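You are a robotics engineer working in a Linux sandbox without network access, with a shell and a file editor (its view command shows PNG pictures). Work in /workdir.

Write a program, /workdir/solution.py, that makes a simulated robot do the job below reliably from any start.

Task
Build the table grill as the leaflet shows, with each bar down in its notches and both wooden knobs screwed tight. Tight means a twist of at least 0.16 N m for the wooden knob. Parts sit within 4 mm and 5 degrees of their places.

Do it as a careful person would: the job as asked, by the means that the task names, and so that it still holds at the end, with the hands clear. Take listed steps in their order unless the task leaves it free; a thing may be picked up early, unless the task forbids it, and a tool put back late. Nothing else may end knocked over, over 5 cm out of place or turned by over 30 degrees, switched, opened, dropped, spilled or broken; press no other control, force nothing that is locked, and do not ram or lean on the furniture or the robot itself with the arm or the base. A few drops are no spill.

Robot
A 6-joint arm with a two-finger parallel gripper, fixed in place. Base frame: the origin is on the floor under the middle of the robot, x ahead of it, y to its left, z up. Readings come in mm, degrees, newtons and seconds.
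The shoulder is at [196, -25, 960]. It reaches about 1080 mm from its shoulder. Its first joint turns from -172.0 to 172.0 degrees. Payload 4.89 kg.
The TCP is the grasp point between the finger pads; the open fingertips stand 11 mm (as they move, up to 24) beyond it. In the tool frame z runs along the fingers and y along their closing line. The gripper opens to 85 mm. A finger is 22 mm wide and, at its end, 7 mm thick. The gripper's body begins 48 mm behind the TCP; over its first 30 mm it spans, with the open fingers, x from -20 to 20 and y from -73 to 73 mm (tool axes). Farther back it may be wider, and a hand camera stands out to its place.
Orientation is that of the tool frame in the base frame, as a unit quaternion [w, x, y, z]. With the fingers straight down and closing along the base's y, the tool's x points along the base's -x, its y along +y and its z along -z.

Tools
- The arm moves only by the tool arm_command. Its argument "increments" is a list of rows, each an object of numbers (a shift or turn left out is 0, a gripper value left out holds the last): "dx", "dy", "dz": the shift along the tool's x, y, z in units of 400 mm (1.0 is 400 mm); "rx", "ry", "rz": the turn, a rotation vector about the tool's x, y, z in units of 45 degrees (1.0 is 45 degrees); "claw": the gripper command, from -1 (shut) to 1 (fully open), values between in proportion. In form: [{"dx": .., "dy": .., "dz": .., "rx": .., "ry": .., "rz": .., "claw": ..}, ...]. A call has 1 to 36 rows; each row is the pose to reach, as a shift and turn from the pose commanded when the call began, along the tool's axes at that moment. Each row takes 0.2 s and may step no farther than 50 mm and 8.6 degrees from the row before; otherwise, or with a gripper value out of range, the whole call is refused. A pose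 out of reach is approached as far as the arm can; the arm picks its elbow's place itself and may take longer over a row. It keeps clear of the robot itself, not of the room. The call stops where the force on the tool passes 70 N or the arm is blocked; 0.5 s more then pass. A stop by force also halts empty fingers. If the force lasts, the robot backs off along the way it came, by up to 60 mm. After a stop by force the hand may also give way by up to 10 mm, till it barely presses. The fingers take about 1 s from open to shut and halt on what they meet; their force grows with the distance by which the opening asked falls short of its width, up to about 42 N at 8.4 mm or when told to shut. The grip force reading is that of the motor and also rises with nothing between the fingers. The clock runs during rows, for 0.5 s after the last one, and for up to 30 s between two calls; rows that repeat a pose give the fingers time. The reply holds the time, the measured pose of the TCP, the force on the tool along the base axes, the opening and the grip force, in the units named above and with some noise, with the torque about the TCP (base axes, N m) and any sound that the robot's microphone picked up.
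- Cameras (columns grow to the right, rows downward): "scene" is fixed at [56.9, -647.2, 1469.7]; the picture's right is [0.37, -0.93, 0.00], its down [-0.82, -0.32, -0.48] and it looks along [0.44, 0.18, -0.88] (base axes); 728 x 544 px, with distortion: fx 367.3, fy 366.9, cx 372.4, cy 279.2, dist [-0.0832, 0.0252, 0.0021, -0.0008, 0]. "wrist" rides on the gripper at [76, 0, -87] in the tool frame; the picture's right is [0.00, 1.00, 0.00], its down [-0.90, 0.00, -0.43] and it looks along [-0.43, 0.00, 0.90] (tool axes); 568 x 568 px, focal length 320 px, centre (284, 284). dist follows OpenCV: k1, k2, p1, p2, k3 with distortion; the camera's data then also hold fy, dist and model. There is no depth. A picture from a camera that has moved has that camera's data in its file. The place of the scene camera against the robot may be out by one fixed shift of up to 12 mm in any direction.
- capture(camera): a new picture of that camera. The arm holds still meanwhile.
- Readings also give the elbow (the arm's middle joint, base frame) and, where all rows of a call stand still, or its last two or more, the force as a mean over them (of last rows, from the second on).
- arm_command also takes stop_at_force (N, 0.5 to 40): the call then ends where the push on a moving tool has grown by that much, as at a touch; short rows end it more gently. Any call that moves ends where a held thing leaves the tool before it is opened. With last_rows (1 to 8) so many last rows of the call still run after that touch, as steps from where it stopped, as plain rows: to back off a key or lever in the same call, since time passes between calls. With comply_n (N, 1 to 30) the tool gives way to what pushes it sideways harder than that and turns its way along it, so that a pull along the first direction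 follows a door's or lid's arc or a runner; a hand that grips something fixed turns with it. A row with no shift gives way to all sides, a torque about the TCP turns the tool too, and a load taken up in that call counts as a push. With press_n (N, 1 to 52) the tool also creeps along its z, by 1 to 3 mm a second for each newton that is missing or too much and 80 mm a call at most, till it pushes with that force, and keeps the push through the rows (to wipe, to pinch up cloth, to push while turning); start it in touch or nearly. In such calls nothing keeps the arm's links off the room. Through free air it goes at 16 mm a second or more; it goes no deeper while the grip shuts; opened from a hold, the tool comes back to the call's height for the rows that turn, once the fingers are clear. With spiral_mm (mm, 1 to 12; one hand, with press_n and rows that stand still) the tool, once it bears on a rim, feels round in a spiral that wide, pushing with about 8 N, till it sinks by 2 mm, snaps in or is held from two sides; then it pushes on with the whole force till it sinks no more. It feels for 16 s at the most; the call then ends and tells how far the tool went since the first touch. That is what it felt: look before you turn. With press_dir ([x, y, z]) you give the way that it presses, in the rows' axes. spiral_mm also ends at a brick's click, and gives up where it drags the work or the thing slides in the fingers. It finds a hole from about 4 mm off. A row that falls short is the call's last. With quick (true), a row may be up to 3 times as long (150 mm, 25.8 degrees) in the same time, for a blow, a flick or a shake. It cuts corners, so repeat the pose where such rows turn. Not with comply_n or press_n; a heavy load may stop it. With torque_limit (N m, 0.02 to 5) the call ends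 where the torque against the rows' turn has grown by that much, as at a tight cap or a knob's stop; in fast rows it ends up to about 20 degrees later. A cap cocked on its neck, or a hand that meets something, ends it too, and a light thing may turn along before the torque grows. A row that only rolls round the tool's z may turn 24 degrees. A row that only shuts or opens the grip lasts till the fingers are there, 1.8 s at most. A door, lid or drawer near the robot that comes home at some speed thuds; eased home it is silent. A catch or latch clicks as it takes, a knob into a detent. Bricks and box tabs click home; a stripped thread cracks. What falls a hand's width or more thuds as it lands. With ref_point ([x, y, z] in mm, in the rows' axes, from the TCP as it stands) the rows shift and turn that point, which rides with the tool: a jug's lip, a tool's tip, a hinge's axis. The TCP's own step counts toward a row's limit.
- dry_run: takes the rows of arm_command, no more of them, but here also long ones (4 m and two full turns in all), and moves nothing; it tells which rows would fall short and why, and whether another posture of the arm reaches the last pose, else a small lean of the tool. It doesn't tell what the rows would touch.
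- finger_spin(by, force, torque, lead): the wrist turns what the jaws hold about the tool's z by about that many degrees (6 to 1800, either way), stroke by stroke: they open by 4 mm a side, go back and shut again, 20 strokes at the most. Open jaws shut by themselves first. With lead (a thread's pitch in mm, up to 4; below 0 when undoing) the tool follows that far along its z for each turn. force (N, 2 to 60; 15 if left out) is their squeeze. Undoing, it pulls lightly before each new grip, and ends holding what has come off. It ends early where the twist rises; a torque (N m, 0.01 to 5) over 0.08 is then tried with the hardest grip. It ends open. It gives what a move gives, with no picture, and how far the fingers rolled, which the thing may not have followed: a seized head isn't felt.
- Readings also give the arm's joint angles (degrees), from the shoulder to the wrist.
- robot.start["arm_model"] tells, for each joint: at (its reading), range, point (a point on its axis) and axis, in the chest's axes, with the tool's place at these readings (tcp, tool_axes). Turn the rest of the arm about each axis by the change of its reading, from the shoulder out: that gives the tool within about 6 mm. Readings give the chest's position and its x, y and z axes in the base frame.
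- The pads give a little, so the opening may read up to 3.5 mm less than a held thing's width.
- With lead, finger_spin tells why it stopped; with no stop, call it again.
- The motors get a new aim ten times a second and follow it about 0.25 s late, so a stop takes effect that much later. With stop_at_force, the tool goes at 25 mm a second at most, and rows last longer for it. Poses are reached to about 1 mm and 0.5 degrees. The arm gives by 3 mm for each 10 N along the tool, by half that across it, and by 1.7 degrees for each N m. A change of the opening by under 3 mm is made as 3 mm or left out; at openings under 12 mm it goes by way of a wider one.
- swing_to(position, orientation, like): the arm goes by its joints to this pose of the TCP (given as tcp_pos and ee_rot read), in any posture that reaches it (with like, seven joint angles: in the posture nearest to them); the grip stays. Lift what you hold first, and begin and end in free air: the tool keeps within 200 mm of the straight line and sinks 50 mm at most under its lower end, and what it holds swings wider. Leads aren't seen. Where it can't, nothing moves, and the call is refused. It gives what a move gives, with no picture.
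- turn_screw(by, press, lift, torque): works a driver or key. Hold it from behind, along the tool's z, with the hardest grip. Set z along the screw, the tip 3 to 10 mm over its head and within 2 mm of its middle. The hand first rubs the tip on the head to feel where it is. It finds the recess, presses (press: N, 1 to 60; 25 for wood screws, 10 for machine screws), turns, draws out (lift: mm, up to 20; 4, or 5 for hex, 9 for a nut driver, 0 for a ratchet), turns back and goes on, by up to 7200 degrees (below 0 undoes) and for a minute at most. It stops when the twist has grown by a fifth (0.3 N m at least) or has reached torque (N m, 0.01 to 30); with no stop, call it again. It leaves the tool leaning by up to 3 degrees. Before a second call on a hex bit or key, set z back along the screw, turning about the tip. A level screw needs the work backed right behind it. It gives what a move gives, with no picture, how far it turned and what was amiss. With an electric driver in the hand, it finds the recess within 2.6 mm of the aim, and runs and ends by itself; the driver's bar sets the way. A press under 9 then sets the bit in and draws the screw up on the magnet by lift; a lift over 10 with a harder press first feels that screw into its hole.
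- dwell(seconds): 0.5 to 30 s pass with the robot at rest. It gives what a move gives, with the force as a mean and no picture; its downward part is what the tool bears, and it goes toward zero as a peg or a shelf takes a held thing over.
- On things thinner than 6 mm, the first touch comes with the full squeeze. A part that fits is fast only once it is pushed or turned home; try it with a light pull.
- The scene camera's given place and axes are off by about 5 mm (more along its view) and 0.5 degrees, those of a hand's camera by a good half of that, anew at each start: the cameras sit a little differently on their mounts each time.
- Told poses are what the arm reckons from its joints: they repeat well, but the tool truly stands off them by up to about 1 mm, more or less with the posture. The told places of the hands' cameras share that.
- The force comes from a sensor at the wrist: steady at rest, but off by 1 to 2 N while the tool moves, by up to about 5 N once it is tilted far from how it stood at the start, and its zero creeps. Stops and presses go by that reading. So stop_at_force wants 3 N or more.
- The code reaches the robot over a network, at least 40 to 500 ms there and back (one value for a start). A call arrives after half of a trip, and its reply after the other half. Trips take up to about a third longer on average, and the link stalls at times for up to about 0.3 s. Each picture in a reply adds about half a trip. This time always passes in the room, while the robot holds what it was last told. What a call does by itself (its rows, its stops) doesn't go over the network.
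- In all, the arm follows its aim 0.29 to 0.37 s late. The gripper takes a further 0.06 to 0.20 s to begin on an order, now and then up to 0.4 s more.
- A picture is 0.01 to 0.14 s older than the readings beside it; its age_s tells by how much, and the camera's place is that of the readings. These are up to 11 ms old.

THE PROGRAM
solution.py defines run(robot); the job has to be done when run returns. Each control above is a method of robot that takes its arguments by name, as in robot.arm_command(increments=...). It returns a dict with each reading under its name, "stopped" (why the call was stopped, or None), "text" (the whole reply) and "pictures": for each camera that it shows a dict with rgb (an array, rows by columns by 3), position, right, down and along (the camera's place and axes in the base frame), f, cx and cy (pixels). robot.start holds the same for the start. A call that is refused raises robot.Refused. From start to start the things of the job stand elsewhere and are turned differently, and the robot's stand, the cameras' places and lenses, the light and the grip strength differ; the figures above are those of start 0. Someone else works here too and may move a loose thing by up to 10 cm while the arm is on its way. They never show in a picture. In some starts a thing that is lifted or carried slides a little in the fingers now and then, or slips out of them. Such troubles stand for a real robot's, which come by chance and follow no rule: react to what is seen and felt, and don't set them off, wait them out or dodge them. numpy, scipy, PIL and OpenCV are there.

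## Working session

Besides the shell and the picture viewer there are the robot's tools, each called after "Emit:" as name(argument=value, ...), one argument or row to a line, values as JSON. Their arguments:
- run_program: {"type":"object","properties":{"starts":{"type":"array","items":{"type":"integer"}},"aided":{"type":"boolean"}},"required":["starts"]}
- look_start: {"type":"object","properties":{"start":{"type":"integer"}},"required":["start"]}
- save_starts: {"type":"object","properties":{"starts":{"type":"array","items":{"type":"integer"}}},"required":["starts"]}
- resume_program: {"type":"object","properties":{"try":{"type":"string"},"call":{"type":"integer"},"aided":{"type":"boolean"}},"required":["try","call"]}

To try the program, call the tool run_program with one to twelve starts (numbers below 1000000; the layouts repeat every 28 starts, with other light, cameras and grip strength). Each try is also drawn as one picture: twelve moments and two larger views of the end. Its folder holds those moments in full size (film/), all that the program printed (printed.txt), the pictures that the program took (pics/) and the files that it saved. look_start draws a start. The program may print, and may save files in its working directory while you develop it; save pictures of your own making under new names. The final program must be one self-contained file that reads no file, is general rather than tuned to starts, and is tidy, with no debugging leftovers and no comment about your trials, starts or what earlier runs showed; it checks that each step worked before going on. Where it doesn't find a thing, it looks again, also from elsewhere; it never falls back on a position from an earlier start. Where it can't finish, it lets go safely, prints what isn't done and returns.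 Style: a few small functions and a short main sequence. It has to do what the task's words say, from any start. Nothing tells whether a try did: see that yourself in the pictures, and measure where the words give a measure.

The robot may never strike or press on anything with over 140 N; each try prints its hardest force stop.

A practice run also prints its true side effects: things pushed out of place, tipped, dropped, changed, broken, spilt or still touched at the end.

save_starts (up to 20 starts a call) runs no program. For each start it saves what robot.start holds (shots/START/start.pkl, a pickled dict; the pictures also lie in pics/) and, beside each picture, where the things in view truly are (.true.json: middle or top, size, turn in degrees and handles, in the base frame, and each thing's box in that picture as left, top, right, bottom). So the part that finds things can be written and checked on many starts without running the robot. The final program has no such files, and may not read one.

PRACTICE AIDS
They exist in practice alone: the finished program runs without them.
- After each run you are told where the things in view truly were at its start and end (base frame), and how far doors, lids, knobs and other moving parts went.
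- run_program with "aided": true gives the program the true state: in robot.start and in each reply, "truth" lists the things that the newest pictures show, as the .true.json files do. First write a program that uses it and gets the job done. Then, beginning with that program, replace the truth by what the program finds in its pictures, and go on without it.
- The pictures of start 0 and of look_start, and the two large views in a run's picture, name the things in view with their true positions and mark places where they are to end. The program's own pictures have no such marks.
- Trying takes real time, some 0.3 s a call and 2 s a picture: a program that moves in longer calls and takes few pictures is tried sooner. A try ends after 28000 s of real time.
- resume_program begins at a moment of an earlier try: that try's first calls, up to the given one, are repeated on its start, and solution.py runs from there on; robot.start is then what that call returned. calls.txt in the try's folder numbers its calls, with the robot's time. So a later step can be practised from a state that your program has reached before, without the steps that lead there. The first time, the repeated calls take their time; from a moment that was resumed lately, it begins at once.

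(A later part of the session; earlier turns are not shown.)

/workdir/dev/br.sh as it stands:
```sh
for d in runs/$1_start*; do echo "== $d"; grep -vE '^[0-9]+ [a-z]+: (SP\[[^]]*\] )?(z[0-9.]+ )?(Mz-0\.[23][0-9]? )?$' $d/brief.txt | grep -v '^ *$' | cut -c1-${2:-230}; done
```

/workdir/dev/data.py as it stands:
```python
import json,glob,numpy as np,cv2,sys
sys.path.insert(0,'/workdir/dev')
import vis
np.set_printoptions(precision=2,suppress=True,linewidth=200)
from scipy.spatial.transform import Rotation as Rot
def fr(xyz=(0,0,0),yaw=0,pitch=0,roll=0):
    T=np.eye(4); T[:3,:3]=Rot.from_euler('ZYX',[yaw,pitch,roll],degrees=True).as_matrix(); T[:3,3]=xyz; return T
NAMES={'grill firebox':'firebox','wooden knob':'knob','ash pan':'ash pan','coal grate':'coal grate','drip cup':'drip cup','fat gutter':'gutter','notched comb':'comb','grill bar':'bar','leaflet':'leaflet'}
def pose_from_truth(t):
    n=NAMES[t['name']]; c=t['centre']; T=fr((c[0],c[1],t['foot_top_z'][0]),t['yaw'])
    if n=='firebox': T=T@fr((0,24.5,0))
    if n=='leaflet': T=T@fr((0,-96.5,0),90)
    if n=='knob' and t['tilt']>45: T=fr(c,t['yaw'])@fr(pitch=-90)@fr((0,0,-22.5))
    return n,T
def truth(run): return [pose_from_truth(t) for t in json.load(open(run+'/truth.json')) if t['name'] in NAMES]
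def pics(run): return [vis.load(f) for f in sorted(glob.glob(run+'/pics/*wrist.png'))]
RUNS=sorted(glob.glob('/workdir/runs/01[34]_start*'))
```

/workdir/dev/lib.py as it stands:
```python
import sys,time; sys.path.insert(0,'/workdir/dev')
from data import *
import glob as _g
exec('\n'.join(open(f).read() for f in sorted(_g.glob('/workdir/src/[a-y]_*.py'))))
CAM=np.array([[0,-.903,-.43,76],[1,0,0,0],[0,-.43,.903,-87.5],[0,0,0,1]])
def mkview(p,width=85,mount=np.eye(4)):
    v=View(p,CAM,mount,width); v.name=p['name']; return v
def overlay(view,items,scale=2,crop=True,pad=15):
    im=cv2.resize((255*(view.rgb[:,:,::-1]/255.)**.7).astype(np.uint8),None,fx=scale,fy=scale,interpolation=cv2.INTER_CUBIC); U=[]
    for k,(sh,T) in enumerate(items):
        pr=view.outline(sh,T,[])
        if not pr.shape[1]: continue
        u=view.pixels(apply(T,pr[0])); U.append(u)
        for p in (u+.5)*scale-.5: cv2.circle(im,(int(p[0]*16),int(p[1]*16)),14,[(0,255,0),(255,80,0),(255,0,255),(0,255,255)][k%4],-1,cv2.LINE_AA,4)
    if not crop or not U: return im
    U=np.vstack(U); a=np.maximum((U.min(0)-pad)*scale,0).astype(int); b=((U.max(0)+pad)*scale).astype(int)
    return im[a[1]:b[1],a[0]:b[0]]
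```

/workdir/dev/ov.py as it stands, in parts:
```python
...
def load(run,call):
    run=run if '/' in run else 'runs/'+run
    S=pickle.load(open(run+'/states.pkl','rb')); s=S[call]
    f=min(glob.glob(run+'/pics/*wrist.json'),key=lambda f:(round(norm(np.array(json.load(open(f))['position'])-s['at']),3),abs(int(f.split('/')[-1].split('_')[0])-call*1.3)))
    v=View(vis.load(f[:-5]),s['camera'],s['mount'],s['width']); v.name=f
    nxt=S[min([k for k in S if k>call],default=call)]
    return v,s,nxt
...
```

```bash
cd /workdir && cat src/g_hands.py src/z_main.py
```

```text
# ---------------------------------------------------------------- handling

TWIST = 0.25


def in_pads(T):
    """The share of a small move of the hand that lies in the plane of its pads."""
    return screw(unscrew(T) * (1, 0, 1, 0, 1, 0))


def hover(bench, g, T):
    """Brings the open hand to just above T, and returns the view from there."""
    bench.travel(over(backed(T, LIFT), bench.level), g.opening)
    bench.arm.move(backed(T, LIFT))
    return bench.look()


def seize(bench, thing, g, T):
    """Comes down to the hand pose T by feel and shuts the jaws."""
    arm, P = bench.arm, aside(g, T, bench.obstacles(thing), bench.level)
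    if not arm.feel(backed(T, LIFT - 5), backed(T, 16), backed(P, 12), backed(P, 5), P) and arm.pose[2, 3] > T[2, 3] + 2.5:
        raise Mishap(f"the hand met something above the {thing.name}")
    if not max(g.width - 4.5, g.width / 2) < arm.grip(0) < g.width + 2.5:
        raise Mishap(f"the jaws missed the {thing.name}")


def grab(bench, thing, g, T):
    """Shuts the jaws on a loose part, with the hand pose T put right by a last look."""
    views, leeway = [hover(bench, g, T)], (4, 4, 0.5, 0, 0, 8 if thing.name == "knob" else 2)
    thing.source, thing.missed = thing.pose, [*thing.missed, g.spot]
    if bench.fit(thing, views, leeway)[1] < 0.35:
        raise Mishap(f"the {thing.name} has moved")
    pose = bench.fit(thing, views + thing.views, leeway)[0]
    T = pose @ inv(thing.pose) @ T
    seize(bench, thing, g, T)
    bench.held, thing.grasp, thing.source, thing.missed = thing, g, pose, []
    thing.grip = in_pads(inv(bench.arm.pose) @ T) @ inv(g.pose)


def way_out(bench, thing):
    """The shifts, up and then level, that free a part from under other things."""
    points = bench.obstacles(thing)
    gaps = thing.shape.distance(apply(inv(thing.source), points))
    points = points[(gaps > 2) & (gaps < 120)]
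    for length, height, yaw in product((0, 12, 25, 40, 60), (2, 19), range(0, 360, 30)):
        shifts = [frame((0, 0, height)), frame(yaw=yaw) @ frame((length, 0, height), -yaw)]
        way = [shift @ thing.source for shift in line(*shifts, 4)]
        covered = thing.shape.hides(apply(inv(way[-1]), points), apply(inv(way[-1]), (*way[-1][:2, 3], -1e5)), 0.5).any()
        if not covered and all((thing.shape.distance(apply(inv(T), points)) > 0).all() for T in way):
            return shifts if length else []
    return []


def take(bench, thing, g, T):
    arm = bench.arm
    grab(bench, thing, g, T)
    if shifts := way_out(bench, thing):
        arm.feel(*(shift @ arm.aim for shift in shifts), force=10)
    bench.rise()
    if not bench.holding():
        raise Mishap(f"the {thing.name} didn't come up")


def take_hold(bench, thing, g, T):
    """Shuts the jaws on the firebox or on a part of it, with the hand pose T put right by a last look."""
    before = bench.box.pose
    if not see_firebox(bench, [hover(bench, g, T)]):
        raise Mishap("the firebox has moved")
    seize(bench, thing, g, bench.box.pose @ inv(before) @ T)


def see_grip(bench, view):
    """Notes if the held part has slid in the jaws. It slides downward, as down has been for it since it was lifted."""
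    thing, held = bench.held, view.tcp @ bench.held.grip
    lean = np.degrees(np.arctan2(-view.tcp[2, 0], -view.tcp[2, 2]))
    axes = view.tcp @ frame((0, 0, fingertip(thing.grasp.width) - 8), pitch=lean)
    sideways = 8 * norm(np.cross(held[2, :3], thing.source[2, :3]))
    _, kept = fit(thing.shape, held, [view], [0.5] * 6, axes)
    T, slid = fit(thing.shape, raised(held, -3), [view], (sideways, 0.3, 7, 0.3, 6, 0.3), axes)
    if slid > kept + 0.06:
        thing.grip = inv(view.tcp) @ axes @ in_pads(inv(axes) @ T @ inv(held) @ axes) @ inv(axes) @ held


def let_go(bench, width):
    arm, thing = bench.arm, bench.held
    arm.follow([aside(thing.grasp, arm.aim, bench.obstacles(), bench.level) if thing else arm.aim], width)
    bench.held = None
    arm.follow(line(arm.aim, backed(arm.aim, LIFT), 10))


def lower(bench, seat):
    """Lowers the held part by feel. Tells whether it has come to its seat, as the hand's height or else a picture shows."""
    arm, thing = bench.arm, bench.held
    T = bench.box.pose @ seat @ inv(thing.grip)
    if thing.name == "bar":
        arm.feel(raised(T, LIFT - 4), raised(T, 6), T, force=4)
        return arm.pose[2, 3] < T[2, 3] + 5
    arm.feel(raised(T, lift_of(seat) - 4), raised(T, 14), raised(T, -9), force=4)
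    if arm.pose[2, 3] > min(T[2, 3], (bench.box.pose @ seat @ thing.grasp.pose)[2, 3] + 1) + 3 and bench.holding():
        arm.follow([arm.aim] * 2, press_n=7, spiral_mm=4, press_dir=(-arm.aim[2, :3]).tolist())
        arm.note(arm.reply, 1)
    if not 3 < arm.pose[2, 3] - T[2, 3] < 12:
        return arm.pose[2, 3] < T[2, 3] + 3
    view, hiding = bench.look(), bench.hiding(thing)
    there, kept = (fit(thing.shape, P, [view], [1] * 6, others=hiding)[1] for P in (bench.box.pose @ seat, view.tcp @ thing.grip))
    return there > kept + 0.02


def put(bench, seat):
    """Brings the held part into its seat by sight and feel, and lets go once it is all the way down."""
    arm, thing = bench.arm, bench.held
    for _ in range(3):
        T = raised(bench.box.pose @ seat @ inv(thing.grip), lift_of(seat))
        bench.travel(over(T, bench.level))
        if not arm.move(T) or not bench.holding():
            break
        view = bench.look()
        see_grip(bench, view)
        if see_firebox(bench, [view]) and lower(bench, seat) and bench.holding():
            return let_go(bench, thing.grasp.opening)
        bench.rise()
    if not bench.holding():
        thing.source = bench.box.pose @ seat
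    raise Mishap(f"the {thing.name} didn't go into its seat")


def set_down(bench, place):
    """Lowers the held part at that place till it stands on something, and lets go."""
    arm, thing = bench.arm, bench.held
    T = place @ inv(thing.grip)
    bench.travel(over(T, bench.level))
    arm.move(raised(T, LIFT))
    arm.feel(raised(T, 10), raised(T, -6))
    let_go(bench, thing.grasp.opening)
    thing.pose = thing.source = place


def free_hand(bench):
    """Empties and lifts the hand. A part that it still holds goes back to where it was taken from."""
    thing = bench.held
    if thing and not bench.holding():
        thing.pose = bench.arm.pose @ thing.grip
        thing.pose[2, 3], bench.held = thing.source[2, 3], None
        if norm((thing.pose - thing.source)[:2, 3]) < 30:
            thing.pose = thing.source
    elif thing:
        bench.rise()
        set_down(bench, thing.source)
    elif bench.arm.width == 0:
        let_go(bench, bench.arm.reply["opening"] + 7)
    bench.rise()


def astray(bench, thing, T):
    """How far the thing at T would reach beyond the ground on which parts have been seen, and so perhaps the table's edge."""
    rim = ConvexHull(bench.ground).equations
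    return (apply(T, thing.shape.points[::15])[:, :2] @ rim[:, :2].T + rim[:, 2]).max()


def free_places(bench, thing, angle):
    """Poses on the known part of the table, well in reach, where the thing, rolled by the angle, would lie clear of all else."""
    taken, rest, found = bench.obstacles(thing)[::3, :2], raised(laid(thing.name, angle), bench.level), []
    for step, out, yaw in product(range(-45, 46, 3), range(560, 861, 30), range(0, 360, 45)):
        T = frame((*SHOULDER[:2], 0), bearing(bench.box.pose) + step) @ frame((out, 0, 0), yaw) @ rest
        points, beyond = apply(T, thing.shape.points[::15])[:, :2], astray(bench, thing, T)
        if beyond < 0.3 * np.ptp(points, axis=0).min() and (room := cdist(points, taken).min()) > 15:
            found.append((norm(T[:2, 3] - thing.pose[:2, 3]) / 10 - min(room, 70) + 2 * max(beyond, 0), T))
    return [T for _, T in sorted(found, key=lambda place: place[0])[:40]]


def free_notches(bench, bar):
    """Poses in the rack's free notches, nearest first: in the row or drawn out of it."""
    rack = bench.loose("rack")[0]
    taken = bench.obstacles(bar, rack)
    notches = sorted(product(NOTCHES, (0, 28, -28)), key=lambda at: norm(apply(rack.pose, (*at, 30)) - bar.pose[:3, 3]) + abs(at[1]))
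    return [T for x, y in notches if bar.shape.distance(apply(inv(T := rack.pose @ frame((x, y, 30))), taken)).min() > 5]


def places(bench, thing):
    """Poses, best first, at which a part may be laid down for a new grasp."""
    name = thing.name
    if name == "comb":
        flat = frame((0, 0, 55), roll=-90)
        return [rack.pose @ frame(yaw=yaw) @ frame((0, 64 + 12 * (yaw % 180 > 0), 0)) @ flat
                for rack in bench.loose("rack") for yaw in range(0, 360, 90) if len(bench.loose("bar")) == COUNTS["bar"]]
    on_table = [T for angle in ROLLS.get(name, (0,)) for T in free_places(bench, thing, angle)]
    if name == "bar":
        notches = free_notches(bench, thing)
        return [*notches, *on_table, *(raised(rolled(name, T, 180), 10) for T in notches)]
    return on_table


def detour(bench, thing, goals):
    """A way to lay the part where one of the grasps for its seat can take it or, if it lies upside down, to turn it part way.
    If need be, a long part is let go of before it is rolled all the way, and any other is taken askew."""
    name, obstacles, level = thing.name, bench.obstacles(thing), bench.level
    long, options = name in LONG, places(bench, thing) if goals else []
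    for give in (0, 10, 20, 30, 38):
        starts = fresh_picks(bench, thing, obstacles, 0 if long else give)
        for place in options:
            poses = [raised(rolled(name, place, angle), give / 5) for angle in {give, -give}] if long else [place]
            way = best_way(starts, ways(name, poses, obstacles, level, starts))
            if way and (thing.pose[2, 2] < -0.8 or picks(name, place, obstacles, level, goals)):
                return way


def fresh_picks(bench, thing, obstacles, skew=0):
    """The ways to take the thing, with those made dearer that have failed on it."""
    found = picks(thing.name, thing.pose, obstacles, bench.level, skew=skew)
    return {g: (cost + 70 * thing.missed.count(g.spot), T) for g, (cost, T) in found.items()}


def hop(bench, bar, starts, goals):
    """Nips a bar and moves it to the next notch or out of its row, where the fingers can reach well down. Tells whether it did."""
    arm, obstacles, level = bench.arm, bench.obstacles(bar), bench.level
    for place in free_notches(bench, bar):
        shift = frame(place[:3, 3] - bar.pose[:3, 3])
        nips = {g: way for g, way in starts.items() if approach_cost(g, shift @ way[1], LIFT, obstacles, level) < np.inf}
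        if norm(shift[:2, 3]) < 55 and abs(shift[2, 3]) < 3 and bar.pose[2, 2] > 0.99 and nips and picks("bar", place, obstacles, level, goals):
            grab(bench, bar, *best_way(nips, nips)[:2])
            shift = frame((*(place - bar.source)[:2, 3], 0))
            height = 19 if abs(shift[:3, 3] @ place[:3, 0]) > 5 else 9
            up = raised(arm.aim, height)
            kept = arm.follow([*line(arm.aim, up, 10), up, *line(up, shift @ up, 10), shift @ up, *line(shift @ up, raised(shift @ up, 2 - height), 10)])
            let_go(bench, bar.grasp.opening)
            bar.pose, bar.source = place, None if kept else place
            return True
    return False


def free_slides(bench, thing):
    """Level shifts that keep a part on the table, run it into nothing and leave its middle in the open.
    Short ones come first, and those that bring it well in reach."""
    def sunk(T):
        return sum((shape.distance(apply(inv(P) @ T, thing.shape.skin[::2])) < -1).sum() for shape, P in others)

    others, shifts = [(shape, P) for shape, P in bench.others(thing) if norm((P - thing.pose)[:2, 3]) < 450], []
    allowed, rim, taken = sunk(thing.pose) + 2, max(astray(bench, thing, thing.pose), 25), bench.obstacles(thing)[:, :2]
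    for yaw in range(0, 360, 15):
        for length in range(10, 200, 10):
            shift = frame(apply(frame(yaw=heading(thing.name, thing.pose) + yaw), (length, 0, 0)))
            if sunk(T := shift @ thing.pose) > allowed or astray(bench, thing, T) > rim:
                break
            if length in range(40, 200, 30) and norm(taken - apply(T, thing.shape.middle)[:2], axis=1).min() > 22:
                shifts.append((length + 2 * max(radius(T), 960), shift))
    return [shift for _, shift in sorted(shifts, key=lambda entry: entry[0])]


def haul(bench, thing):
    """Slides a flat part to where it can be grasped, with the shut fingers pressing on it. Tells whether it did."""
    arm, obstacles, level, shape = bench.arm, bench.obstacles(thing), bench.level, thing.shape
    spots = shape.middle + np.maximum(np.ptp(shape.points, axis=0) / 2 - 14, 0) * block((-1, -0.5, 0, 0.5, 1), (-1, 0, 1), (0,))
    presses = [Grasp((x, y, level + 4 + dip(tilt)), 0, 0, bearing(thing.pose) + yaw, tilt)
               for x, y, _ in np.unique(apply(thing.pose, spots), axis=0) for yaw, tilt in ((0, 0), (90, 0), (-90, 0), (0, 42))]
    standing = apply(thing.pose, shape.points)
    standing = np.r_[obstacles, standing[standing[:, 2] > level + 14]]
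    costs = {g: cost for g in presses if (cost := approach_cost(g, g.pose, LIFT, standing, level)) < np.inf}
    for shift in free_slides(bench, thing)[:30]:
        clear = [g for g in costs if all(clearance(T, 0, obstacles, level) > 1 for T in line(g.pose, shift @ g.pose, 15))]
        if clear and picks(thing.name, shift @ thing.pose, obstacles, level):
            way = shift[:2, 3] / norm(shift[:2, 3])
            ahead, beside = np.array([way, way[::-1] * (-1, 1)]) @ np.transpose([g.spot[:2] - apply(thing.pose, shape.middle)[:2] for g in clear])
            g = clear[np.argmin(5 * abs(beside) - ahead / 2 + [costs[g] for g in clear])]
            hover(bench, g, g.pose)
            arm.feel(raised(g.pose, 25), raised(g.pose, -8))
            arm.follow(line(arm.aim, shift @ arm.aim, 6), press_n=12, press_dir=(-arm.aim[2, :3]).tolist())
            arm.note(arm.reply, 1)
            arm.move(raised(arm.aim, 25))
            thing.pose = thing.source = shift @ thing.pose
            return True
    return False


def bring(bench, name, seat):
    """Takes the next part of this name to its seat, or, if no one firm grasp does for that, part of the way."""
    for thing in sighted(bench, name):
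        obstacles = bench.obstacles(thing)
        starts, goals = fresh_picks(bench, thing, obstacles), ways_to_seat(name, bench.box.pose, seat, obstacles, bench.level)
        direct, way = best_way(starts, goals), None
        if not direct or (name == "bar" and direct[0].cost >= SHALLOW):
            firm = [g for g in goals if g.cost < SHALLOW or name != "bar"]
            if name == "bar" and hop(bench, thing, starts, firm):
                return
            way = detour(bench, thing, firm)
        if way or direct:
            g, start, goal = way or direct
            take(bench, thing, g, start)
            if way:
                return set_down(bench, goal @ inv(g.pose))
            put(bench, inv(bench.box.pose) @ goal @ inv(g.pose))
            thing.seat, thing.views = seat, [bench.look()]
            return
        if (name in FLAT or name == "comb") and thing.pose[2, 3] < bench.level + 25 and haul(bench, thing):
            return
    raise Mishap(f"no {name} could be found and grasped")


def tighten(bench, knob):
    """Screws down a knob that stands on its stud, and proves the twist."""
    arm = bench.arm
    holds = ways("knob", [bench.box.pose @ raised(knob.seat, 8)], bench.obstacles(knob), bench.level, GRASPS["knob"][:2])
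    if not holds:
        raise Mishap("the knob is out of reach")
    g, T, _ = best_way(holds, holds)
    take_hold(bench, knob, g, T @ arm.jaws)
    for _ in range(5):
        arm.note(bench.robot.finger_spin(by=1080, force=20, lead=1.25, torque=TWIST), 1)
        if "torque asked for" in arm.reply["text"]:
            break
    arm.grip(0)
    free = arm.follow([arm.aim @ frame(yaw=k) for k in range(2, 40, 2)], torque_limit=TWIST)
    let_go(bench, g.opening)
    if free:
        knob.seat = None
        raise Mishap("the knob turns without getting tight")
    knob.views = [bench.look()]


def in_reach(box):
    """Whether the hand can work upright at both studs, and nearly so at the combs and the gutter."""
    spots = [((-158, 0, 150), 0), ((158, 0, 150), 0), ((0, -97, 150), 5), ((0, 50, 170), 5)]
    return all(joints(tool(apply(box, spot), bearing(box), lean)) is not None for spot, lean in spots)


def nearer_place(bench):
    """The closest pose for the firebox that has all seats in reach and leaves room round the loose things, or None."""
    box, best, result = bench.box, np.inf, None
    others = np.vstack([apply(thing.pose, thing.shape.points[::2])[:, :2] for thing in bench.things
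                        if thing is not box and thing.seat is None and thing.name != "stand"])
    for yaw, way in product(range(-24, 25, 4), range(-45, 46, 15)):
        shifts = (frame(apply(frame(yaw=bearing(box.pose) + way), (-length, 0, 0))) for length in range(0, 200, 3))
        T = next((T for shift in shifts if in_reach(outward(T := shift @ box.pose @ frame(yaw=yaw), 6))), None)
        if T is not None:
            gaps = [cdist(apply(P, box.shape.points[::4])[:, :2], others).min() for P in line(box.pose, T, 20)]
            cost = norm(T[:3, 3] - box.pose[:3, 3]) + abs(yaw) / 2 - min(gaps[-1], 35)
            if min(gaps) > 8 and cost < best:
                best, result = cost, T
    return result


def draw_firebox(bench):
    """If seats are out of reach, slides the firebox nearer by its wall, where the table is free for that."""
    box, arm, g = bench.box, bench.arm, GRASPS["firebox"][0]
    if in_reach(outward(box.pose, 1)) or (goal := nearer_place(bench)) is None:
        return
    options = [box.pose @ frame(yaw=yaw) @ g.pose @ frame(yaw=flip) for yaw in (0, 180) for flip in (0, 180)]
    T = min(options, key=lambda T: radius(T) + approach_cost(g, T, LIFT, bench.obstacles(), bench.level))
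    take_hold(bench, box, g, T)
    grip = inv(arm.aim) @ box.pose
    arm.follow(line(arm.aim, goal @ inv(grip), 4, 1.5), stop_at_force=25)
    box.pose = frame((*(arm.aim @ grip)[:2, 3], bench.level), unscrew(arm.aim @ grip)[5])
    let_go(bench, g.opening)
    bench.rise()
    box.pose, _ = bench.fit(box, [bench.look_at(box.pose)], (15, 15, 0, 0, 0, 8))


def inspect(bench, thing):
    """Checks that the part and those like it are in their seats, from more sides if in doubt. One that isn't is loose again."""
    bench.rise()
    views = [*thing.views, bench.look_at(bench.box.pose)]
    see_firebox(bench, views)
    for part in [part for part in bench.things if part.name == thing.name and part.seat is not None]:
        for doubt in (0.035, 0.05):
            (_, there), (T, best) = (bench.fit(part, views, [leeway] * 6) for leeway in (0.7, 5))
            part.checked = there > 0.35 and (best < there + doubt or np.abs(unscrew(inv(part.pose) @ T)).max() < 2.5)
            if part.checked or len(views) > 2:
                break
            views += [bench.look_at(bench.box.pose, turn) for turn in (-80, 80)]
        if not part.checked and part.name != "knob":
            part.seat, part.source, part.pose = None, T, T if best > 0.5 else part.pose
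    if not thing.checked:
        raise Mishap(f"the {thing.name} isn't in its seat")


def build_in(bench, name, seat):
    free_hand(bench)
    if name == "knob":
        draw_firebox(bench)
    if not bench.seated(seat):
        bring(bench, name, seat)
    if thing := bench.seated(seat):
        if name == "knob":
            bench.rise()
            tighten(bench, thing)
        inspect(bench, thing)


# ---------------------------------------------------------------- the job

def get_bearings(bench):
    find_firebox(bench)
    for side in (1, -1):
        if missing(bench):
            survey(bench, side)


def attempt(action, bench, *details):
    try:
        action(bench, *details)
        return True
    except (Mishap, bench.robot.Refused) as trouble:
        print("Setback:", trouble)
        return False


def undone(bench):
    return [i for i, (_, seat) in enumerate(STEPS) if not (bench.seated(seat) and bench.seated(seat).checked)]


def run(robot):
    bench, tries = Bench(robot), [0] * len(STEPS)
    if attempt(get_bearings, bench) or attempt(get_bearings, bench):
        while (steps := undone(bench)) and tries[steps[0]] < 14:
            tries[steps[0]] += 1 if attempt(build_in, bench, *STEPS[steps[0]]) else 2
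    attempt(free_hand, bench) or attempt(free_hand, bench)
    left = [STEPS[i][0] for i in undone(bench)]
    print("Not built in: " + ", ".join(left) if left else "The grill is built.")
```

```bash
cd /workdir && sh dev/br.sh 039 260; ls runs/039_start3; sed -n 1,75p runs/039_start11/log.txt | cut -c1-200
```

```text
== runs/039_start11
SURVEY {'knob': 1} SURVEY {'knob': 1} 
46 knob: SURVEY {'knob': 1} SURVEY {'knob': 1} DETOUR SETDOWN z16.1 
97 knob: SURVEY {'knob': 1} SURVEY {'knob': 1} TUM[-1.,0.7,-0.4],tilt90/90 SP[-3.3,-5.7,-1.5] z71.4 !!166 the firebox has moved 
184 knob: SURVEY DETOUR !!205 no knob could be found and grasped 
205 knob: DETOUR !!208 no knob could be found and grasped ABORT 
END 208 t620 cpu94
== runs/039_start13
SURVEY 
62 knob: DETOUR SETDOWN z15.8 
76 knob: TUM[-1.5,-0.6,-0.3],tilt90/90 SP[-0.3,-4.1,-1.2] z72.4 !!108 the firebox has moved 
126 pan: DROP83 !!138 on purpose 
138 pan: TUM[-1.4,-0.3,-0.7],tilt0/1 z32.1 
161 grate: DROP68 !!173 on purpose 
173 grate: TUM[-1.2,-0.9,-0.6],tilt0/1 z53.2 
196 cup: [207 heard: thud] DROP112 !!208 on purpose 
208 cup: TUM[-1.,-0.1,1.3],tilt180/179 TUM[-1.,-0.1,1.7],tilt180/179 DETOUR SETDOWN z16.8 
234 cup: TUM[-0.7,-0.8,0.],tilt90/90 SP[-0.2,-0.2,-5.4] z29.7 
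259 gutter: DROP62 !!271 on purpose 
271 gutter: TUM[-0.2,-0.2,-0.8],tilt90/88 DETOUR COST100 SETDOWN z6.5 
289 gutter: TUM[-0.5,-0.,-0.1],tilt0/1 z67.6 
352 bar: z32.1 HOP 
363 bar: DROP149 !!375 on purpose 
375 bar: TUM[-1.4,-0.3,-0.4],tilt3/3 z102.1 
398 bar: z31.8 HOP 
409 bar: [420 heard: thud] DROP122 !!421 on purpose 
421 bar: TUM[-0.6,-0.3,-0.5],tilt0/1 z102.0 
444 bar: z31.9 HOP 
474 bar: z31.4 HOP 
485 bar: [496 heard: thud] DROP155 !!497 on purpose 
497 bar: TUM[-0.5,0.2,-0.6],tilt0/1 z102.2 
520 bar: z31.1 HOP 
531 bar: DROP62 !!543 on purpose 
543 bar: TUM[-1.3,0.1,-0.5],tilt0/1 z101.7 
566 bar: DROP63 !!578 on purpose 
578 bar: TUM[-0.4,-0.1,0.5],tilt0/2 z101.2 
END 602 t1933 cpu353
== runs/039_start3
SURVEY 
28 knob: DETOUR DROP80 !!40 on purpose 
40 knob: TUM[0.,-0.4,-1.],tilt78/78 SP[1.8,3.8,-0.7] z72.4 !!72 the firebox has moved 
90 knob: DROP89 !!102 on purpose 
102 knob: TUM unseen SEEK TUM TUM !!145 no knob could be found and grasped 
145 knob: TUM unseen SEEK TUM TUM !!188 no knob could be found and grasped ABORT 
END 188 t646 cpu137
== runs/039_start4
SURVEY 
28 knob: [39 heard: thud] DROP156 !!40 on purpose 
40 knob: TUM[0.,1.8,-0.8],tilt180/178 TUM[0.,1.2,-0.5],tilt180/179 DETOUR SETDOWN z16.0 
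65 knob: TUM[-0.1,1.2,0.8],tilt90/90 SLID85/91(-1,0,-3,0,-3,0) SP[1.9,0.9,-8.5] z74.9 Mz-0.32 
104 knob: [115 heard: thud] DROP142 !!116 on purpose 
116 knob: TUM[0.1,0.5,-0.1],tilt76/77 z74.5 Mz-0.3 
153 pan: DROP70 !!165 on purpose 
165 pan: TUM[-0.9,1.5,0.9],tilt0/1 H81/87(0,0,-5,0,0,0) z31.7 
207 cup: [218 heard: thud] DROP145 !!219 on purpose 
219 cup: TUM DETOUR SETDOWN z17.9 
237 cup: TUM[1.,0.8,-0.3],tilt90/88 DETOUR SETDOWN z0.8 
255 cup: TUM[0.2,0.8,-0.8],tilt0/1 z28.3 
278 gutter: DROP132 !!290 on purpose 
290 gutter: TUM[0.5,1.5,-0.],tilt0/2 SP[0.0,1.8,-5.4] z67.3 
334 comb: z63.9 V48/48(1,0,0,0,0,0) 
353 bar: z31.2 HOP 
364 bar: DROP152 !!376 on purpose 
376 bar: TUM[-0.1,1.4,0.1],tilt13/13 z101.6 
399 bar: z31.5 HOP 
429 bar: z31.3 HOP 
440 bar: [451 heard: thud] DROP140 !!452 on purpose 
452 bar: TUM[-0.1,0.9,-0.4],tilt0/1 z102.3 
475 bar: z31.8 HOP 
505 bar: z31.3 HOP 
516 bar: [527 heard: thud] DROP100 !!528 on purpose 
528 bar: TUM[-0.2,0.7,-0.4],tilt0/1 z101.6 
551 bar: DROP88 !!563 on purpose 
563 bar: TUM[-0.2,0.9,0.6],tilt0/1 z101.7 
END 587 t1778 cpu297
== runs/039_start8
SURVEY 
28 knob: DRAG [50 heard: thud] DROP116 !!51 on purpose 
51 knob: DRAG TUM unseen SEEK TUM TUM SP[-4.3,2.3,-2.9] z70.8 !!132 the firebox has moved 
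150 knob: TUM unseen SEEK TUM TUM !!193 no knob could be found and grasped 
193 knob: TUM unseen SEEK TUM TUM !!236 no knob could be found and grasped ABORT 
END 236 t684 cpu113
== runs/039_start9
SURVEY 
61 knob: SP[1.5,-0.9,-8.3] z74.6 Mz-0.18 
152 gutter: [163 heard: thud] DROP100 !!164 on purpose 
164 gutter: TUM[0.9,-1.5,0.4],tilt90/89 DETOUR COST100 SETDOWN z7.9 
182 gutter: TUM[1.4,-0.9,-0.2],tilt90/89 DETOUR COST100 SETDOWN z7.7 
201 gutter: TUM[1.2,-0.8,0.],tilt0/1 SP[-0.3,-1.5,-5.4] z67.0 
265 bar: z31.6 HOP 
276 bar: DROP91 !!288 on purpose 
288 bar: TUM[0.9,-0.6,-0.4],tilt13/13 z101.8 
312 bar: z32.1 HOP 
342 bar: z31.3 HOP 
372 bar: z31.6 HOP 
402 bar: z31.6 HOP 
END 452 t1411 cpu295
brief.txt
calls.txt
film
film.png
log.txt
pics
printed.txt
solution.py
states.pkl
 10   19 find_firebox true[-0.5  0.8  0.2] tilt0 level 749.8 cpu4
 28   52 survey fire[854 156] leaf[1050  217] ash [699 515] coal[916 490] gutt[ 631 -209] bar[920 -91] bar[ 910 -127] bar[ 870 -274] bar[ 890 -201] bar[ 900 -164] bar[ 880 -237] rack[ 895 -183] comb[6
 46  107 survey fire[854 156] leaf[1050  217] ash [699 515] coal[916 490] gutt[ 631 -209] bar[920 -91] bar[ 910 -127] bar[ 870 -274] bar[ 890 -201] bar[ 900 -164] bar[ 880 -237] rack[ 895 -183] comb[6
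 46  107 build_in knob 
 65  139 survey fire[854 156] leaf[1050  217] ash [699 515] coal[916 490] gutt[ 631 -209] bar[920 -91] bar[ 910 -127] bar[ 870 -274] bar[ 890 -201] bar[ 900 -164] bar[ 880 -237] rack[ 895 -183] comb[6
 83  170 survey fire[854 156] leaf[1050  217] ash [699 515] coal[916 490] gutt[ 631 -209] bar[920 -91] bar[ 910 -127] bar[ 870 -274] bar[ 890 -201] bar[ 900 -164] bar[ 880 -237] rack[ 895 -183] comb[6
 85  178   fit knob 1 10 0.67 [-0.5 -0.9 -0.  -0.   0.   0.4]  true[-1.2  0.7  0.2] tilt90
 85  178 sight knob True true[-1.2  0.7  0.2] tilt90 cpu0
 85  178 detour knob goals 14 found True cpu10
 85  178   grasp 14 w32 lean 0 slant -0 q6 -54
 85  178 take knob  
 88  194   fit knob 1 4 0.66 [-0.4  0.3  0.1 -0.  -0.  -0. ]  true[-0.8  0.5  0.1] tilt90
 88  194   fit knob 2 4 0.65 [-0.4  0.2  0.1 -0.  -0.   0.2]  true[-0.8  0.5  0.1] tilt90
 89  198     arm_co stop_a=5 [ 863.8 -358.4  775.1] F [-0.1  0.1  0.1] Mz 0.01 w 50.4 
 90  201     arm_co [ 863.8 -357.2  775.4] F [-0.9 -1.1  2.1] Mz 0.01 w 31.5 
 91  203 set_down 
 95  216     arm_co stop_a=5 [ 832.6 -365.2  775.5] F [-0.1 -0.1  0.6] Mz 0.04 w 31.5 row 17: the force on the tool
 95  216   let go at z 16.1
 96  218     arm_co [ 832.6 -365.2  775.5] F [ 0.  -0.5  0.3] Mz 0.03 w 50.1 
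 97  220 build_in knob 
117  252 survey fire[854 156] leaf[1050  217] ash [699 515] coal[916 490] gutt[ 631 -209] bar[920 -91] bar[ 910 -127] bar[ 870 -274] bar[ 890 -201] bar[ 900 -164] bar[ 880 -237] rack[ 895 -183] comb[6
135  283 survey fire[854 156] leaf[1050  217] ash [699 515] coal[916 490] gutt[ 631 -209] bar[920 -91] bar[ 910 -127] bar[ 870 -274] bar[ 890 -201] bar[ 900 -164] bar[ 880 -237] rack[ 895 -183] comb[6
141  300 tumbled true[-1.,0.7,-0.4],tilt90/90 cpu8
141  300 sight knob True true[-1.   0.7 -0.4] tilt90 cpu9
141  300   grasp 6 w32 lean 21 slant 4 q6 -57
141  300 take knob  
144  315   fit knob 1 4 0.66 [-0.7  0.3 -0.  -0.   0.   0.6]  true[-0.3  0.3 -0.4] tilt90
144  315   fit knob 4 4 0.65 [-0.2  0.2 -0.1  0.  -0.   0. ]  true[-0.8  0.5 -0.2] tilt90
145  319     arm_co stop_a=5 [ 827.4 -359.5  778. ] F [-0.4 -0.3  0.3] Mz 0.02 w 50.1 
146  321     arm_co [ 827.4 -359.5  778. ] F [-0.4 -0.6  0.5] Mz 0.03 w 31.2 
147  323 put 
150  330   in hand true [ 0.5 -1.1  0.7] 0
150  330   fit knob 1 0.5 0.66 [ 0.  -0.   0.1 -0.   0.1  0. ] hand true[-1.1 -0.1  0.3] tilt0
150  330   fit knob 1 7.999765890930686 0.66 [ 0.2 -0.  -2.5 -0.   0.5  0. ] hand true[-1.  -0.4  0.7] tilt0
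150  330   fit firebox 1 4 0.80 [ 0.2 -0.4 -0.  -0.   0.   0. ]  true[-0.7  1.2  0.2] tilt0
151  335     arm_co stop_a=4 [855.6 302.5 865.2] F [-1.1  0.1  0.2] Mz -0.12 w 31.2 row 18: the force on the tool
152  353     arm_co press_=7 spiral=4 [852.4 296.9 856.8] F [ 4.7 -2.5  7.5] Mz -0.15 w 31.2  ch: [-3.3, -5.7, -1.5]
152  353   let go at z 71.4
153  355     arm_co [852.4 296.9 856.8] F [-0.5  0.1  0.9] Mz -0.05 w 50.1 
156  358 tighten knob
159  365   fit firebox 1 4 0.79 [-1.4 -6.1  0.2  0.  -0.   0.4]  true[-1.3  0.3  0. ] tilt0
166  379 find firebox true[-1.5  0.2  0.2] tilt0 cpu1
166  379 !! MISHAP tighten the firebox has moved
166  379 build_in knob 
168  383 tighten knob
171  388   fit firebox 1 4 0.79 [-0.3  0.   0.1  0.  -0.  -0.1]  true[-1.2  0.2  0.1] tilt0
172  392     arm_co stop_a=5 [850.1 308.4 870.3] F [-0.4 -0.3  0. ] Mz 0.02 w 50.1 
173  394     arm_co [849.9 309.  870.5] F [-0.8  2.6 -0.1] Mz 0.03 w 31.2 
174  461     finger by=1080 torque=0.25 [849.4 308.6 867. ] F [-0.4  0.   0.1] Mz 0.02 w 47.1 
175  524     finger by=1080 torque=0.25 [849.3 308.9 864.8] F [-0.1 -0.1 -0.4] Mz 0.01 w 47.1 
176  560     finger by=1080 torque=0.25 [849.7 309.2 864.6] F [-0.3 -0.5 -0.4] Mz 0.0 w 47.1 t the wrist rose to the torqu
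177  561     arm_co [849.8 309.2 864.7] F [-0.5 -0.5 -0.7] Mz 0.0 w 31.2 
178  562     arm_co torque=0.25 [849.8 309.2 864.7] F [-0.1  0.  -0.6] Mz -0.3 w 31.2 row 3: the torque grew by the
179  564     arm_co [849.8 309.2 864.7] F [-0.1  0.  -0.8] Mz 0.01 w 50.4 
181  566 inspect knob
184  570   fit firebox 2 4 0.78 [ 0.2  0.2  0.1 -0.   0.  -0. ]  true[-0.4  1.  -0. ] tilt0
184  570   fit knob 2 0.7 0.65 [ 0.   0.5  0.3  0.1  0.1 -0. ]  true[-1.2  0.3  0.3] tilt0
184  570   fit knob 2 5 0.65 [-0.1  0.6  0.6  0.4  0.4 -0.3]  true[-1.   0.2  0.1] tilt0
184  570 build_in knob 
203  598 survey fire[853 150] leaf[1050  217] ash [699 515] coal[916 490] gutt[ 631 -209] bar[920 -91] bar[ 910 -127] bar[ 870 -274] bar[ 890 -201] bar[ 900 -164] bar[ 880 -237] rack[ 895 -183] comb[6
205  605   fit knob 1 10 0.47 [11.8  6.1  0.   0.  -0.   3.7]  true[-361.5 -275.7   73.2] tilt0
205  605 sight knob True true[-361.5 -275.7   73.2] tilt0 cpu0
205  605 detour knob goals 14 found False cpu10
205  605 !! MISHAP build_in no knob could be found and grasped
205  605 build_in knob 
208  620   fit knob 1 10 0.50 [16.   6.9  0.  -0.  -0.   1.3]  true[-377.5 -282.5   73.2] tilt0
208  620 sight knob True true[-377.5 -282.5   73.2] tilt0 cpu0
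208  620 detour knob goals 14 found False cpu9
208  620 !! MISHAP build_in no knob could be found and grasped
208  620 END cpu 94
```

Emit:
look_start(
  start=11,
)

```text
time: 0.0
tcp_pos: [468.2, -276.3, 1029.8]
ee_rot: [0.0, 0.0, 1.0, 0.0]
wrist_force: [0.0, 0.0, 0.0]
moment: [0.0, 0.0, 0.0]
opening: 85.2
gripper_force: 0.1
joint angles: [-49.9, -0.1, 0.0, 106.9, 106.7, 90.0, -49.9]
elbow: [65.2, 5.0, 1384.9]
chest position: [-0.1, 0.2, 960.1]
chest axes: [[1.0, 0.0, 0.0], [0.0, 1.0, 0.0], [0.0, 0.0, 1.0]]
pictures: runs/040_start11/pics/000_scene.png, runs/040_start11/pics/000_wrist.png
```

```bash
cd /workdir && cat dev/ds.py dev/ov.py dev/mv.py; ls shots | head -50; ls runs/039_start11 runs/039_start11/pics | head -40
```

```text
from lib import *
import pickle,re,functools
np.set_printoptions(precision=1,suppress=True,linewidth=200)
NAMES={'grill firebox':'firebox','wooden knob':'knob','fat gutter':'gutter','notched comb':'comb','grill bar':'bar'}
@functools.lru_cache(None)
def runinfo(run):
    S=pickle.load(open(f'runs/{run}/states.pkl','rb'))
    fs=sorted(glob.glob(f'runs/{run}/pics/*wrist.json'),key=lambda f:int(f.split('/')[-1].split('_')[0]))
    P=[np.array(json.load(open(f))['position']) for f in fs]; out={}; i=0
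    for k in S:
        j=next((j for j in range(i,len(fs)) if norm(P[j]-S[k]['at'])<1e-3),None)
        if j is not None: out[k]=fs[j]; i=j+1
    return S,out,[l.split() for l in open(f'runs/{run}/log.txt')]
def view(run,k):
    S,F,_=runinfo(run); s=S[k]; v=View(vis.load(F[k][:-5]),s['camera'],s['mount'],s['width']); v.name=F[k]; return v
def bench_at(run,k):
    s=runinfo(run)[0][k]; b=Bench.__new__(Bench); b.things=[]; b.held=None; b.level=s['level']; b.camera=s['camera']; b.mount=s['mount']; b.ground=np.zeros((0,2))
    for n,T,seat,grip in s['things']:
        t=b.add(n,T); t.seat=seat
    b.box=b.things[0]
    S=runinfo(run)[0]; s0=next(S[j] for j in S if len(S[j]['things'])>8)
    b.ground=np.vstack([apply(T,SHAPES[n].points)[:,:2] for n,T,_,_ in s0['things'] if n not in('firebox','leaflet','rack','stand')])
    return b
def centre(name,T): return apply(T,(0,0,11.5) if name=='bar' else SHAPES[name].middle)
def true_of(s,name,T):
    c=centre(name,T); L=[t for t in s['truth'] if NAMES.get(t['name'],t['name'])==name]
    return min(L,key=lambda t:norm(c-t['centre'])) if L else None
def err(s,name,T):
    t=true_of(s,name,T); return np.array(t['centre'])-centre(name,T) if t else np.full(3,np.nan)
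RUNS=[f'024_start{s}' for s in (0,1,5,6,7,12,16,22)]+['020_start10','020_start18']
# usage: ov.py scale cols run:call[:names][:full] ...   overlays the state known after that capture
from lib import *
import pickle
def load(run,call):
    run=run if '/' in run else 'runs/'+run
    S=pickle.load(open(run+'/states.pkl','rb')); s=S[call]
    f=min(glob.glob(run+'/pics/*wrist.json'),key=lambda f:(round(norm(np.array(json.load(open(f))['position'])-s['at']),3),abs(int(f.split('/')[-1].split('_')[0])-call*1.3)))
    v=View(vis.load(f[:-5]),s['camera'],s['mount'],s['width']); v.name=f
    nxt=S[min([k for k in S if k>call],default=call)]
    return v,s,nxt
if __name__=='__main__':
    ims=[]
    for a in sys.argv[3:]:
        run,call,*rest=a.split(':'); v,s,nxt=load(run,int(call)); names=rest[0].split(',') if rest else []
        items=[]
        for i,(n,T,seat,grip) in enumerate(s['things']):
            if n.split()[-1] not in names: continue
            if i<len(nxt['things']) and nxt['things'][i][0]==n:
                if grip is not None and nxt['things'][i][3] is not None: grip=nxt['things'][i][3]
                if grip is None and seat is None and nxt['things'][i][2] is None and nxt['things'][i][3] is None: T=nxt['things'][i][1]
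            items.append((SHAPES[n],v.tcp@grip if grip is not None else nxt['box']@seat if seat is not None else T))
        im=overlay(v,items,float(sys.argv[1]),crop=len(rest)==1 and bool(items)); cv2.putText(im,f'{run[9:]}:{call}',(4,16),0,.5,(0,255,255),1); ims.append(im)
    cv2.imwrite('dev/t.png',vis.stack(ims,int(sys.argv[2])))
# usage: mv.py run name  -> the true places of that thing whenever they change
import pickle,sys
S=pickle.load(open(f'runs/{sys.argv[1]}/states.pkl','rb')); last=None
for k,s in S.items():
    L=sorted((tuple(t['centre']),t['yaw'],t['tilt']) for t in s['truth'] if sys.argv[2] in t['name'])
    if L and L!=last: print(k,*[f'{c[0]:.0f},{c[1]:.0f},{c[2]:.0f}/{y:.0f}/{t}' for c,y,t in L]); last=L
0
1
10
11
12
13
14
15
16
17
18
19
2
20
21
22
23
24
25
26
27
3
4
5
6
7
8
9
runs/039_start11:
brief.txt
calls.txt
film
film.png
log.txt
pics
printed.txt
solution.py
states.pkl

runs/039_start11/pics:
000_scene.json
000_scene.png
000_wrist.json
000_wrist.png
002_wrist.json
002_wrist.png
005_wrist.json
005_wrist.png
007_wrist.json
007_wrist.png
010_wrist.json
010_wrist.png
012_wrist.json
012_wrist.png
015_wrist.json
015_wrist.png
017_wrist.json
017_wrist.png
020_wrist.json
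020_wrist.png
022_wrist.json
022_wrist.png
025_wrist.json
025_wrist.png
027_wrist.json
027_wrist.png
030_wrist.json
030_wrist.png
```

View /workdir/runs/040_start11/pics/000_scene.png

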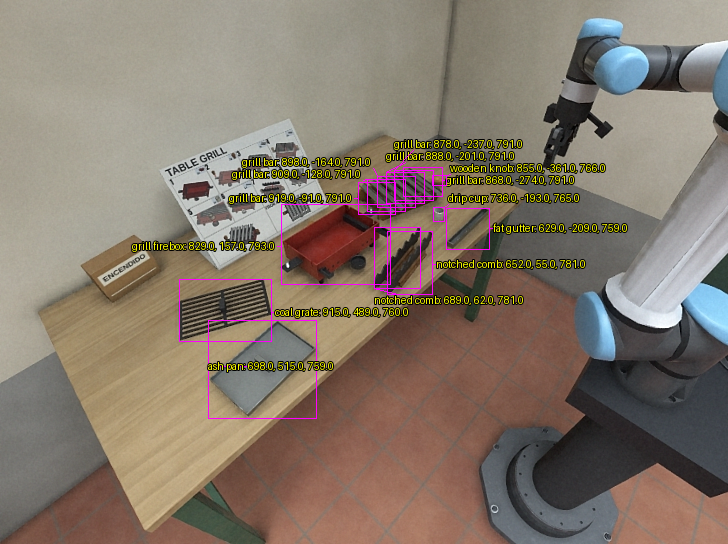

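```bash
cd /workdir && python3 - <<'E'
import json,glob
for s in range(28):
    seen={}
    for f in glob.glob(f'shots/{s}/pics/*.true.json')+glob.glob(f'shots/{s}/*.true.json'):
        d=json.load(open(f)); L=d if isinstance(d,list) else d.get('things',d)
        for t in L:
            seen[(t['name'],tuple(t.get('centre',t.get('middle',[0]))))]=t
    kn=[(k[1],seen[k].get('tilt')) for k in seen if 'knob' in k[0]]
    fb=[k[1] for k in seen if 'firebox' in k[0]]
    print(s,fb,kn,len(seen))
E
python3 dev/mv.py 039_start11 knob
```

```text
0 [(802.0, -349.0, 793.0)] [((501.0, -311.0, 766.0), 90), ((417.0, -604.0, 766.0), 90)] 15
1 [(877.0, 42.0, 793.0)] [((796.0, -458.0, 766.0), 90), ((713.0, -394.0, 766.0), 90)] 16
2 [(880.0, 50.0, 793.0)] [((780.0, -328.0, 766.0), 90), ((804.0, -458.0, 766.0), 90)] 15
3 [(859.0, 146.0, 793.0)] [((727.0, -326.0, 766.0), 90), ((708.0, -98.0, 766.0), 90)] 15
4 [(771.0, 219.0, 793.0)] [((604.0, -38.0, 766.0), 90), ((599.0, -213.0, 766.0), 90)] 16
5 [(789.0, 195.0, 793.0)] [((596.0, -244.0, 766.0), 90), ((680.0, -219.0, 766.0), 90)] 15
6 [(832.0, 201.0, 793.0)] [((662.0, -130.0, 772.0), 0), ((713.0, -345.0, 766.0), 90)] 16
7 [(908.0, 142.0, 793.0)] [((772.0, -235.0, 766.0), 90), ((699.0, -13.0, 766.0), 90)] 15
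8 [(846.0, 207.0, 793.0)] [((640.0, 31.0, 766.0), 90), ((712.0, -174.0, 766.0), 90)] 15
9 [(838.0, 168.0, 793.0)] [((682.0, -328.0, 766.0), 90), ((802.0, -384.0, 766.0), 90)] 15
10 [(731.0, 100.0, 793.0)] [((907.0, -313.0, 766.0), 90), ((619.0, -129.0, 766.0), 90)] 16
11 [(829.0, 157.0, 793.0)] [((855.0, -361.0, 766.0), 90)] 14
12 [(715.0, 209.0, 793.0)] [((683.0, -105.0, 766.0), 90), ((654.0, -226.0, 766.0), 90)] 16
13 [(787.0, 74.0, 793.0)] [((687.0, -403.0, 766.0), 90), ((639.0, -255.0, 766.0), 90)] 16
14 [(887.0, 190.0, 793.0)] [((705.0, -181.0, 766.0), 90), ((711.0, -288.0, 766.0), 90)] 16
15 [(759.0, 44.0, 793.0)] [((855.0, -458.0, 766.0), 90), ((588.0, -183.0, 766.0), 90)] 15
16 [(930.0, 167.0, 793.0)] [((709.0, -55.0, 766.0), 90), ((713.0, -241.0, 766.0), 90)] 15
17 [(883.0, 119.0, 793.0)] [((752.0, -239.0, 766.0), 90), ((739.0, -373.0, 766.0), 90)] 16
18 [(946.0, 160.0, 793.0)] [((771.0, -125.0, 766.0), 90), ((765.0, -234.0, 766.0), 90)] 16
19 [(780.0, 109.0, 793.0)] [((596.0, -79.0, 766.0), 90), ((834.0, -446.0, 766.0), 90)] 16
20 [(741.0, 56.0, 793.0)] [((699.0, -503.0, 766.0), 90), ((553.0, -174.0, 766.0), 90)] 16
21 [(728.0, 243.0, 793.0)] [((597.0, -111.0, 766.0), 90), ((629.0, -202.0, 766.0), 90)] 16
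22 [(854.0, 249.0, 793.0)] [((645.0, -49.0, 772.0), 0), ((874.0, -307.0, 766.0), 90)] 16
23 [(891.0, 160.0, 793.0)] [((662.0, -130.0, 766.0), 90), ((716.0, -53.0, 766.0), 90)] 16
24 [(895.0, 152.0, 793.0)] [((754.0, -268.0, 766.0), 90), ((737.0, -331.0, 766.0), 90)] 16
25 [(762.0, 212.0, 793.0)] [((662.0, -292.0, 766.0), 90), ((551.0, 45.0, 766.0), 90)] 16
26 [(912.0, 174.0, 793.0)] [((769.0, 18.0, 766.0), 90), ((690.0, -261.0, 766.0), 90)] 16
27 [(805.0, 154.0, 793.0)] [((820.0, -372.0, 766.0), 90), ((667.0, -215.0, 766.0), 90)] 15
2 855,-361,766/-159/90
4 855,-361,766/-159/90 976,126,766/-175/90
6 855,-361,766/-159/90
8 855,-361,766/-159/90 976,126,766/-175/90
12 855,-361,766/-159/90
14 855,-361,766/-159/90 976,126,766/-175/90
24 855,-361,766/-159/90
42 855,-361,766/-159/90 976,126,766/-175/90
49 855,-361,766/-159/90
51 855,-361,766/-159/90 976,126,766/-175/90
61 855,-361,766/-159/90
79 855,-361,766/-159/90 976,126,766/-175/90
85 855,-361,766/-159/90
101 839,-354,766/110/90
103 839,-354,766/110/90 976,126,766/-175/90
113 839,-354,766/110/90
131 839,-354,766/110/90 976,126,766/-175/90
137 839,-354,766/110/90
150 852,315,892/-39/0
155 849,309,846/-40/0
159 849,309,846/-40/0 976,126,766/-175/90
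181 849,309,839/-38/0 976,126,766/-175/90
187 849,309,839/-38/0
189 849,309,839/-38/0 976,126,766/-175/90
199 849,309,839/-38/0
```

```bash
cd /workdir && export OMP_NUM_THREADS=1 OPENBLAS_NUM_THREADS=1 && cat dev/lib.py | head -40; python3 - <<'E'
import pickle
S=pickle.load(open('runs/039_start11/states.pkl','rb'))
print([k for k,s in S.items() if any('knob' in t['name'] and t['centre'][0]>950 for t in s['truth'])])
E
python3 dev/ov.py 0.7 3 039_start11:4 039_start11:8 039_start11:14 039_start11:18 039_start11:20 039_start11:42
```

```text
import sys,time; sys.path.insert(0,'/workdir/dev')
from data import *
import glob as _g
exec('\n'.join(open(f).read() for f in sorted(_g.glob('/workdir/src/[a-y]_*.py'))))
CAM=np.array([[0,-.903,-.43,76],[1,0,0,0],[0,-.43,.903,-87.5],[0,0,0,1]])
def mkview(p,width=85,mount=np.eye(4)):
    v=View(p,CAM,mount,width); v.name=p['name']; return v
def overlay(view,items,scale=2,crop=True,pad=15):
    im=cv2.resize((255*(view.rgb[:,:,::-1]/255.)**.7).astype(np.uint8),None,fx=scale,fy=scale,interpolation=cv2.INTER_CUBIC); U=[]
    for k,(sh,T) in enumerate(items):
        pr=view.outline(sh,T,[])
        if not pr.shape[1]: continue
        u=view.pixels(apply(T,pr[0])); U.append(u)
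        for p in (u+.5)*scale-.5: cv2.circle(im,(int(p[0]*16),int(p[1]*16)),14,[(0,255,0),(255,80,0),(255,0,255),(0,255,255)][k%4],-1,cv2.LINE_AA,4)
    if not crop or not U: return im
    U=np.vstack(U); a=np.maximum((U.min(0)-pad)*scale,0).astype(int); b=((U.max(0)+pad)*scale).astype(int)
    return im[a[1]:b[1],a[0]:b[0]]
[4, 8, 10, 14, 16, 18, 20, 22, 42, 44, 46, 51, 53, 55, 57, 59, 79, 81, 83, 103, 105, 107, 109, 111, 131, 133, 135, 159, 162, 164, 166, 171, 181, 184, 189, 191, 193, 195, 197]
```

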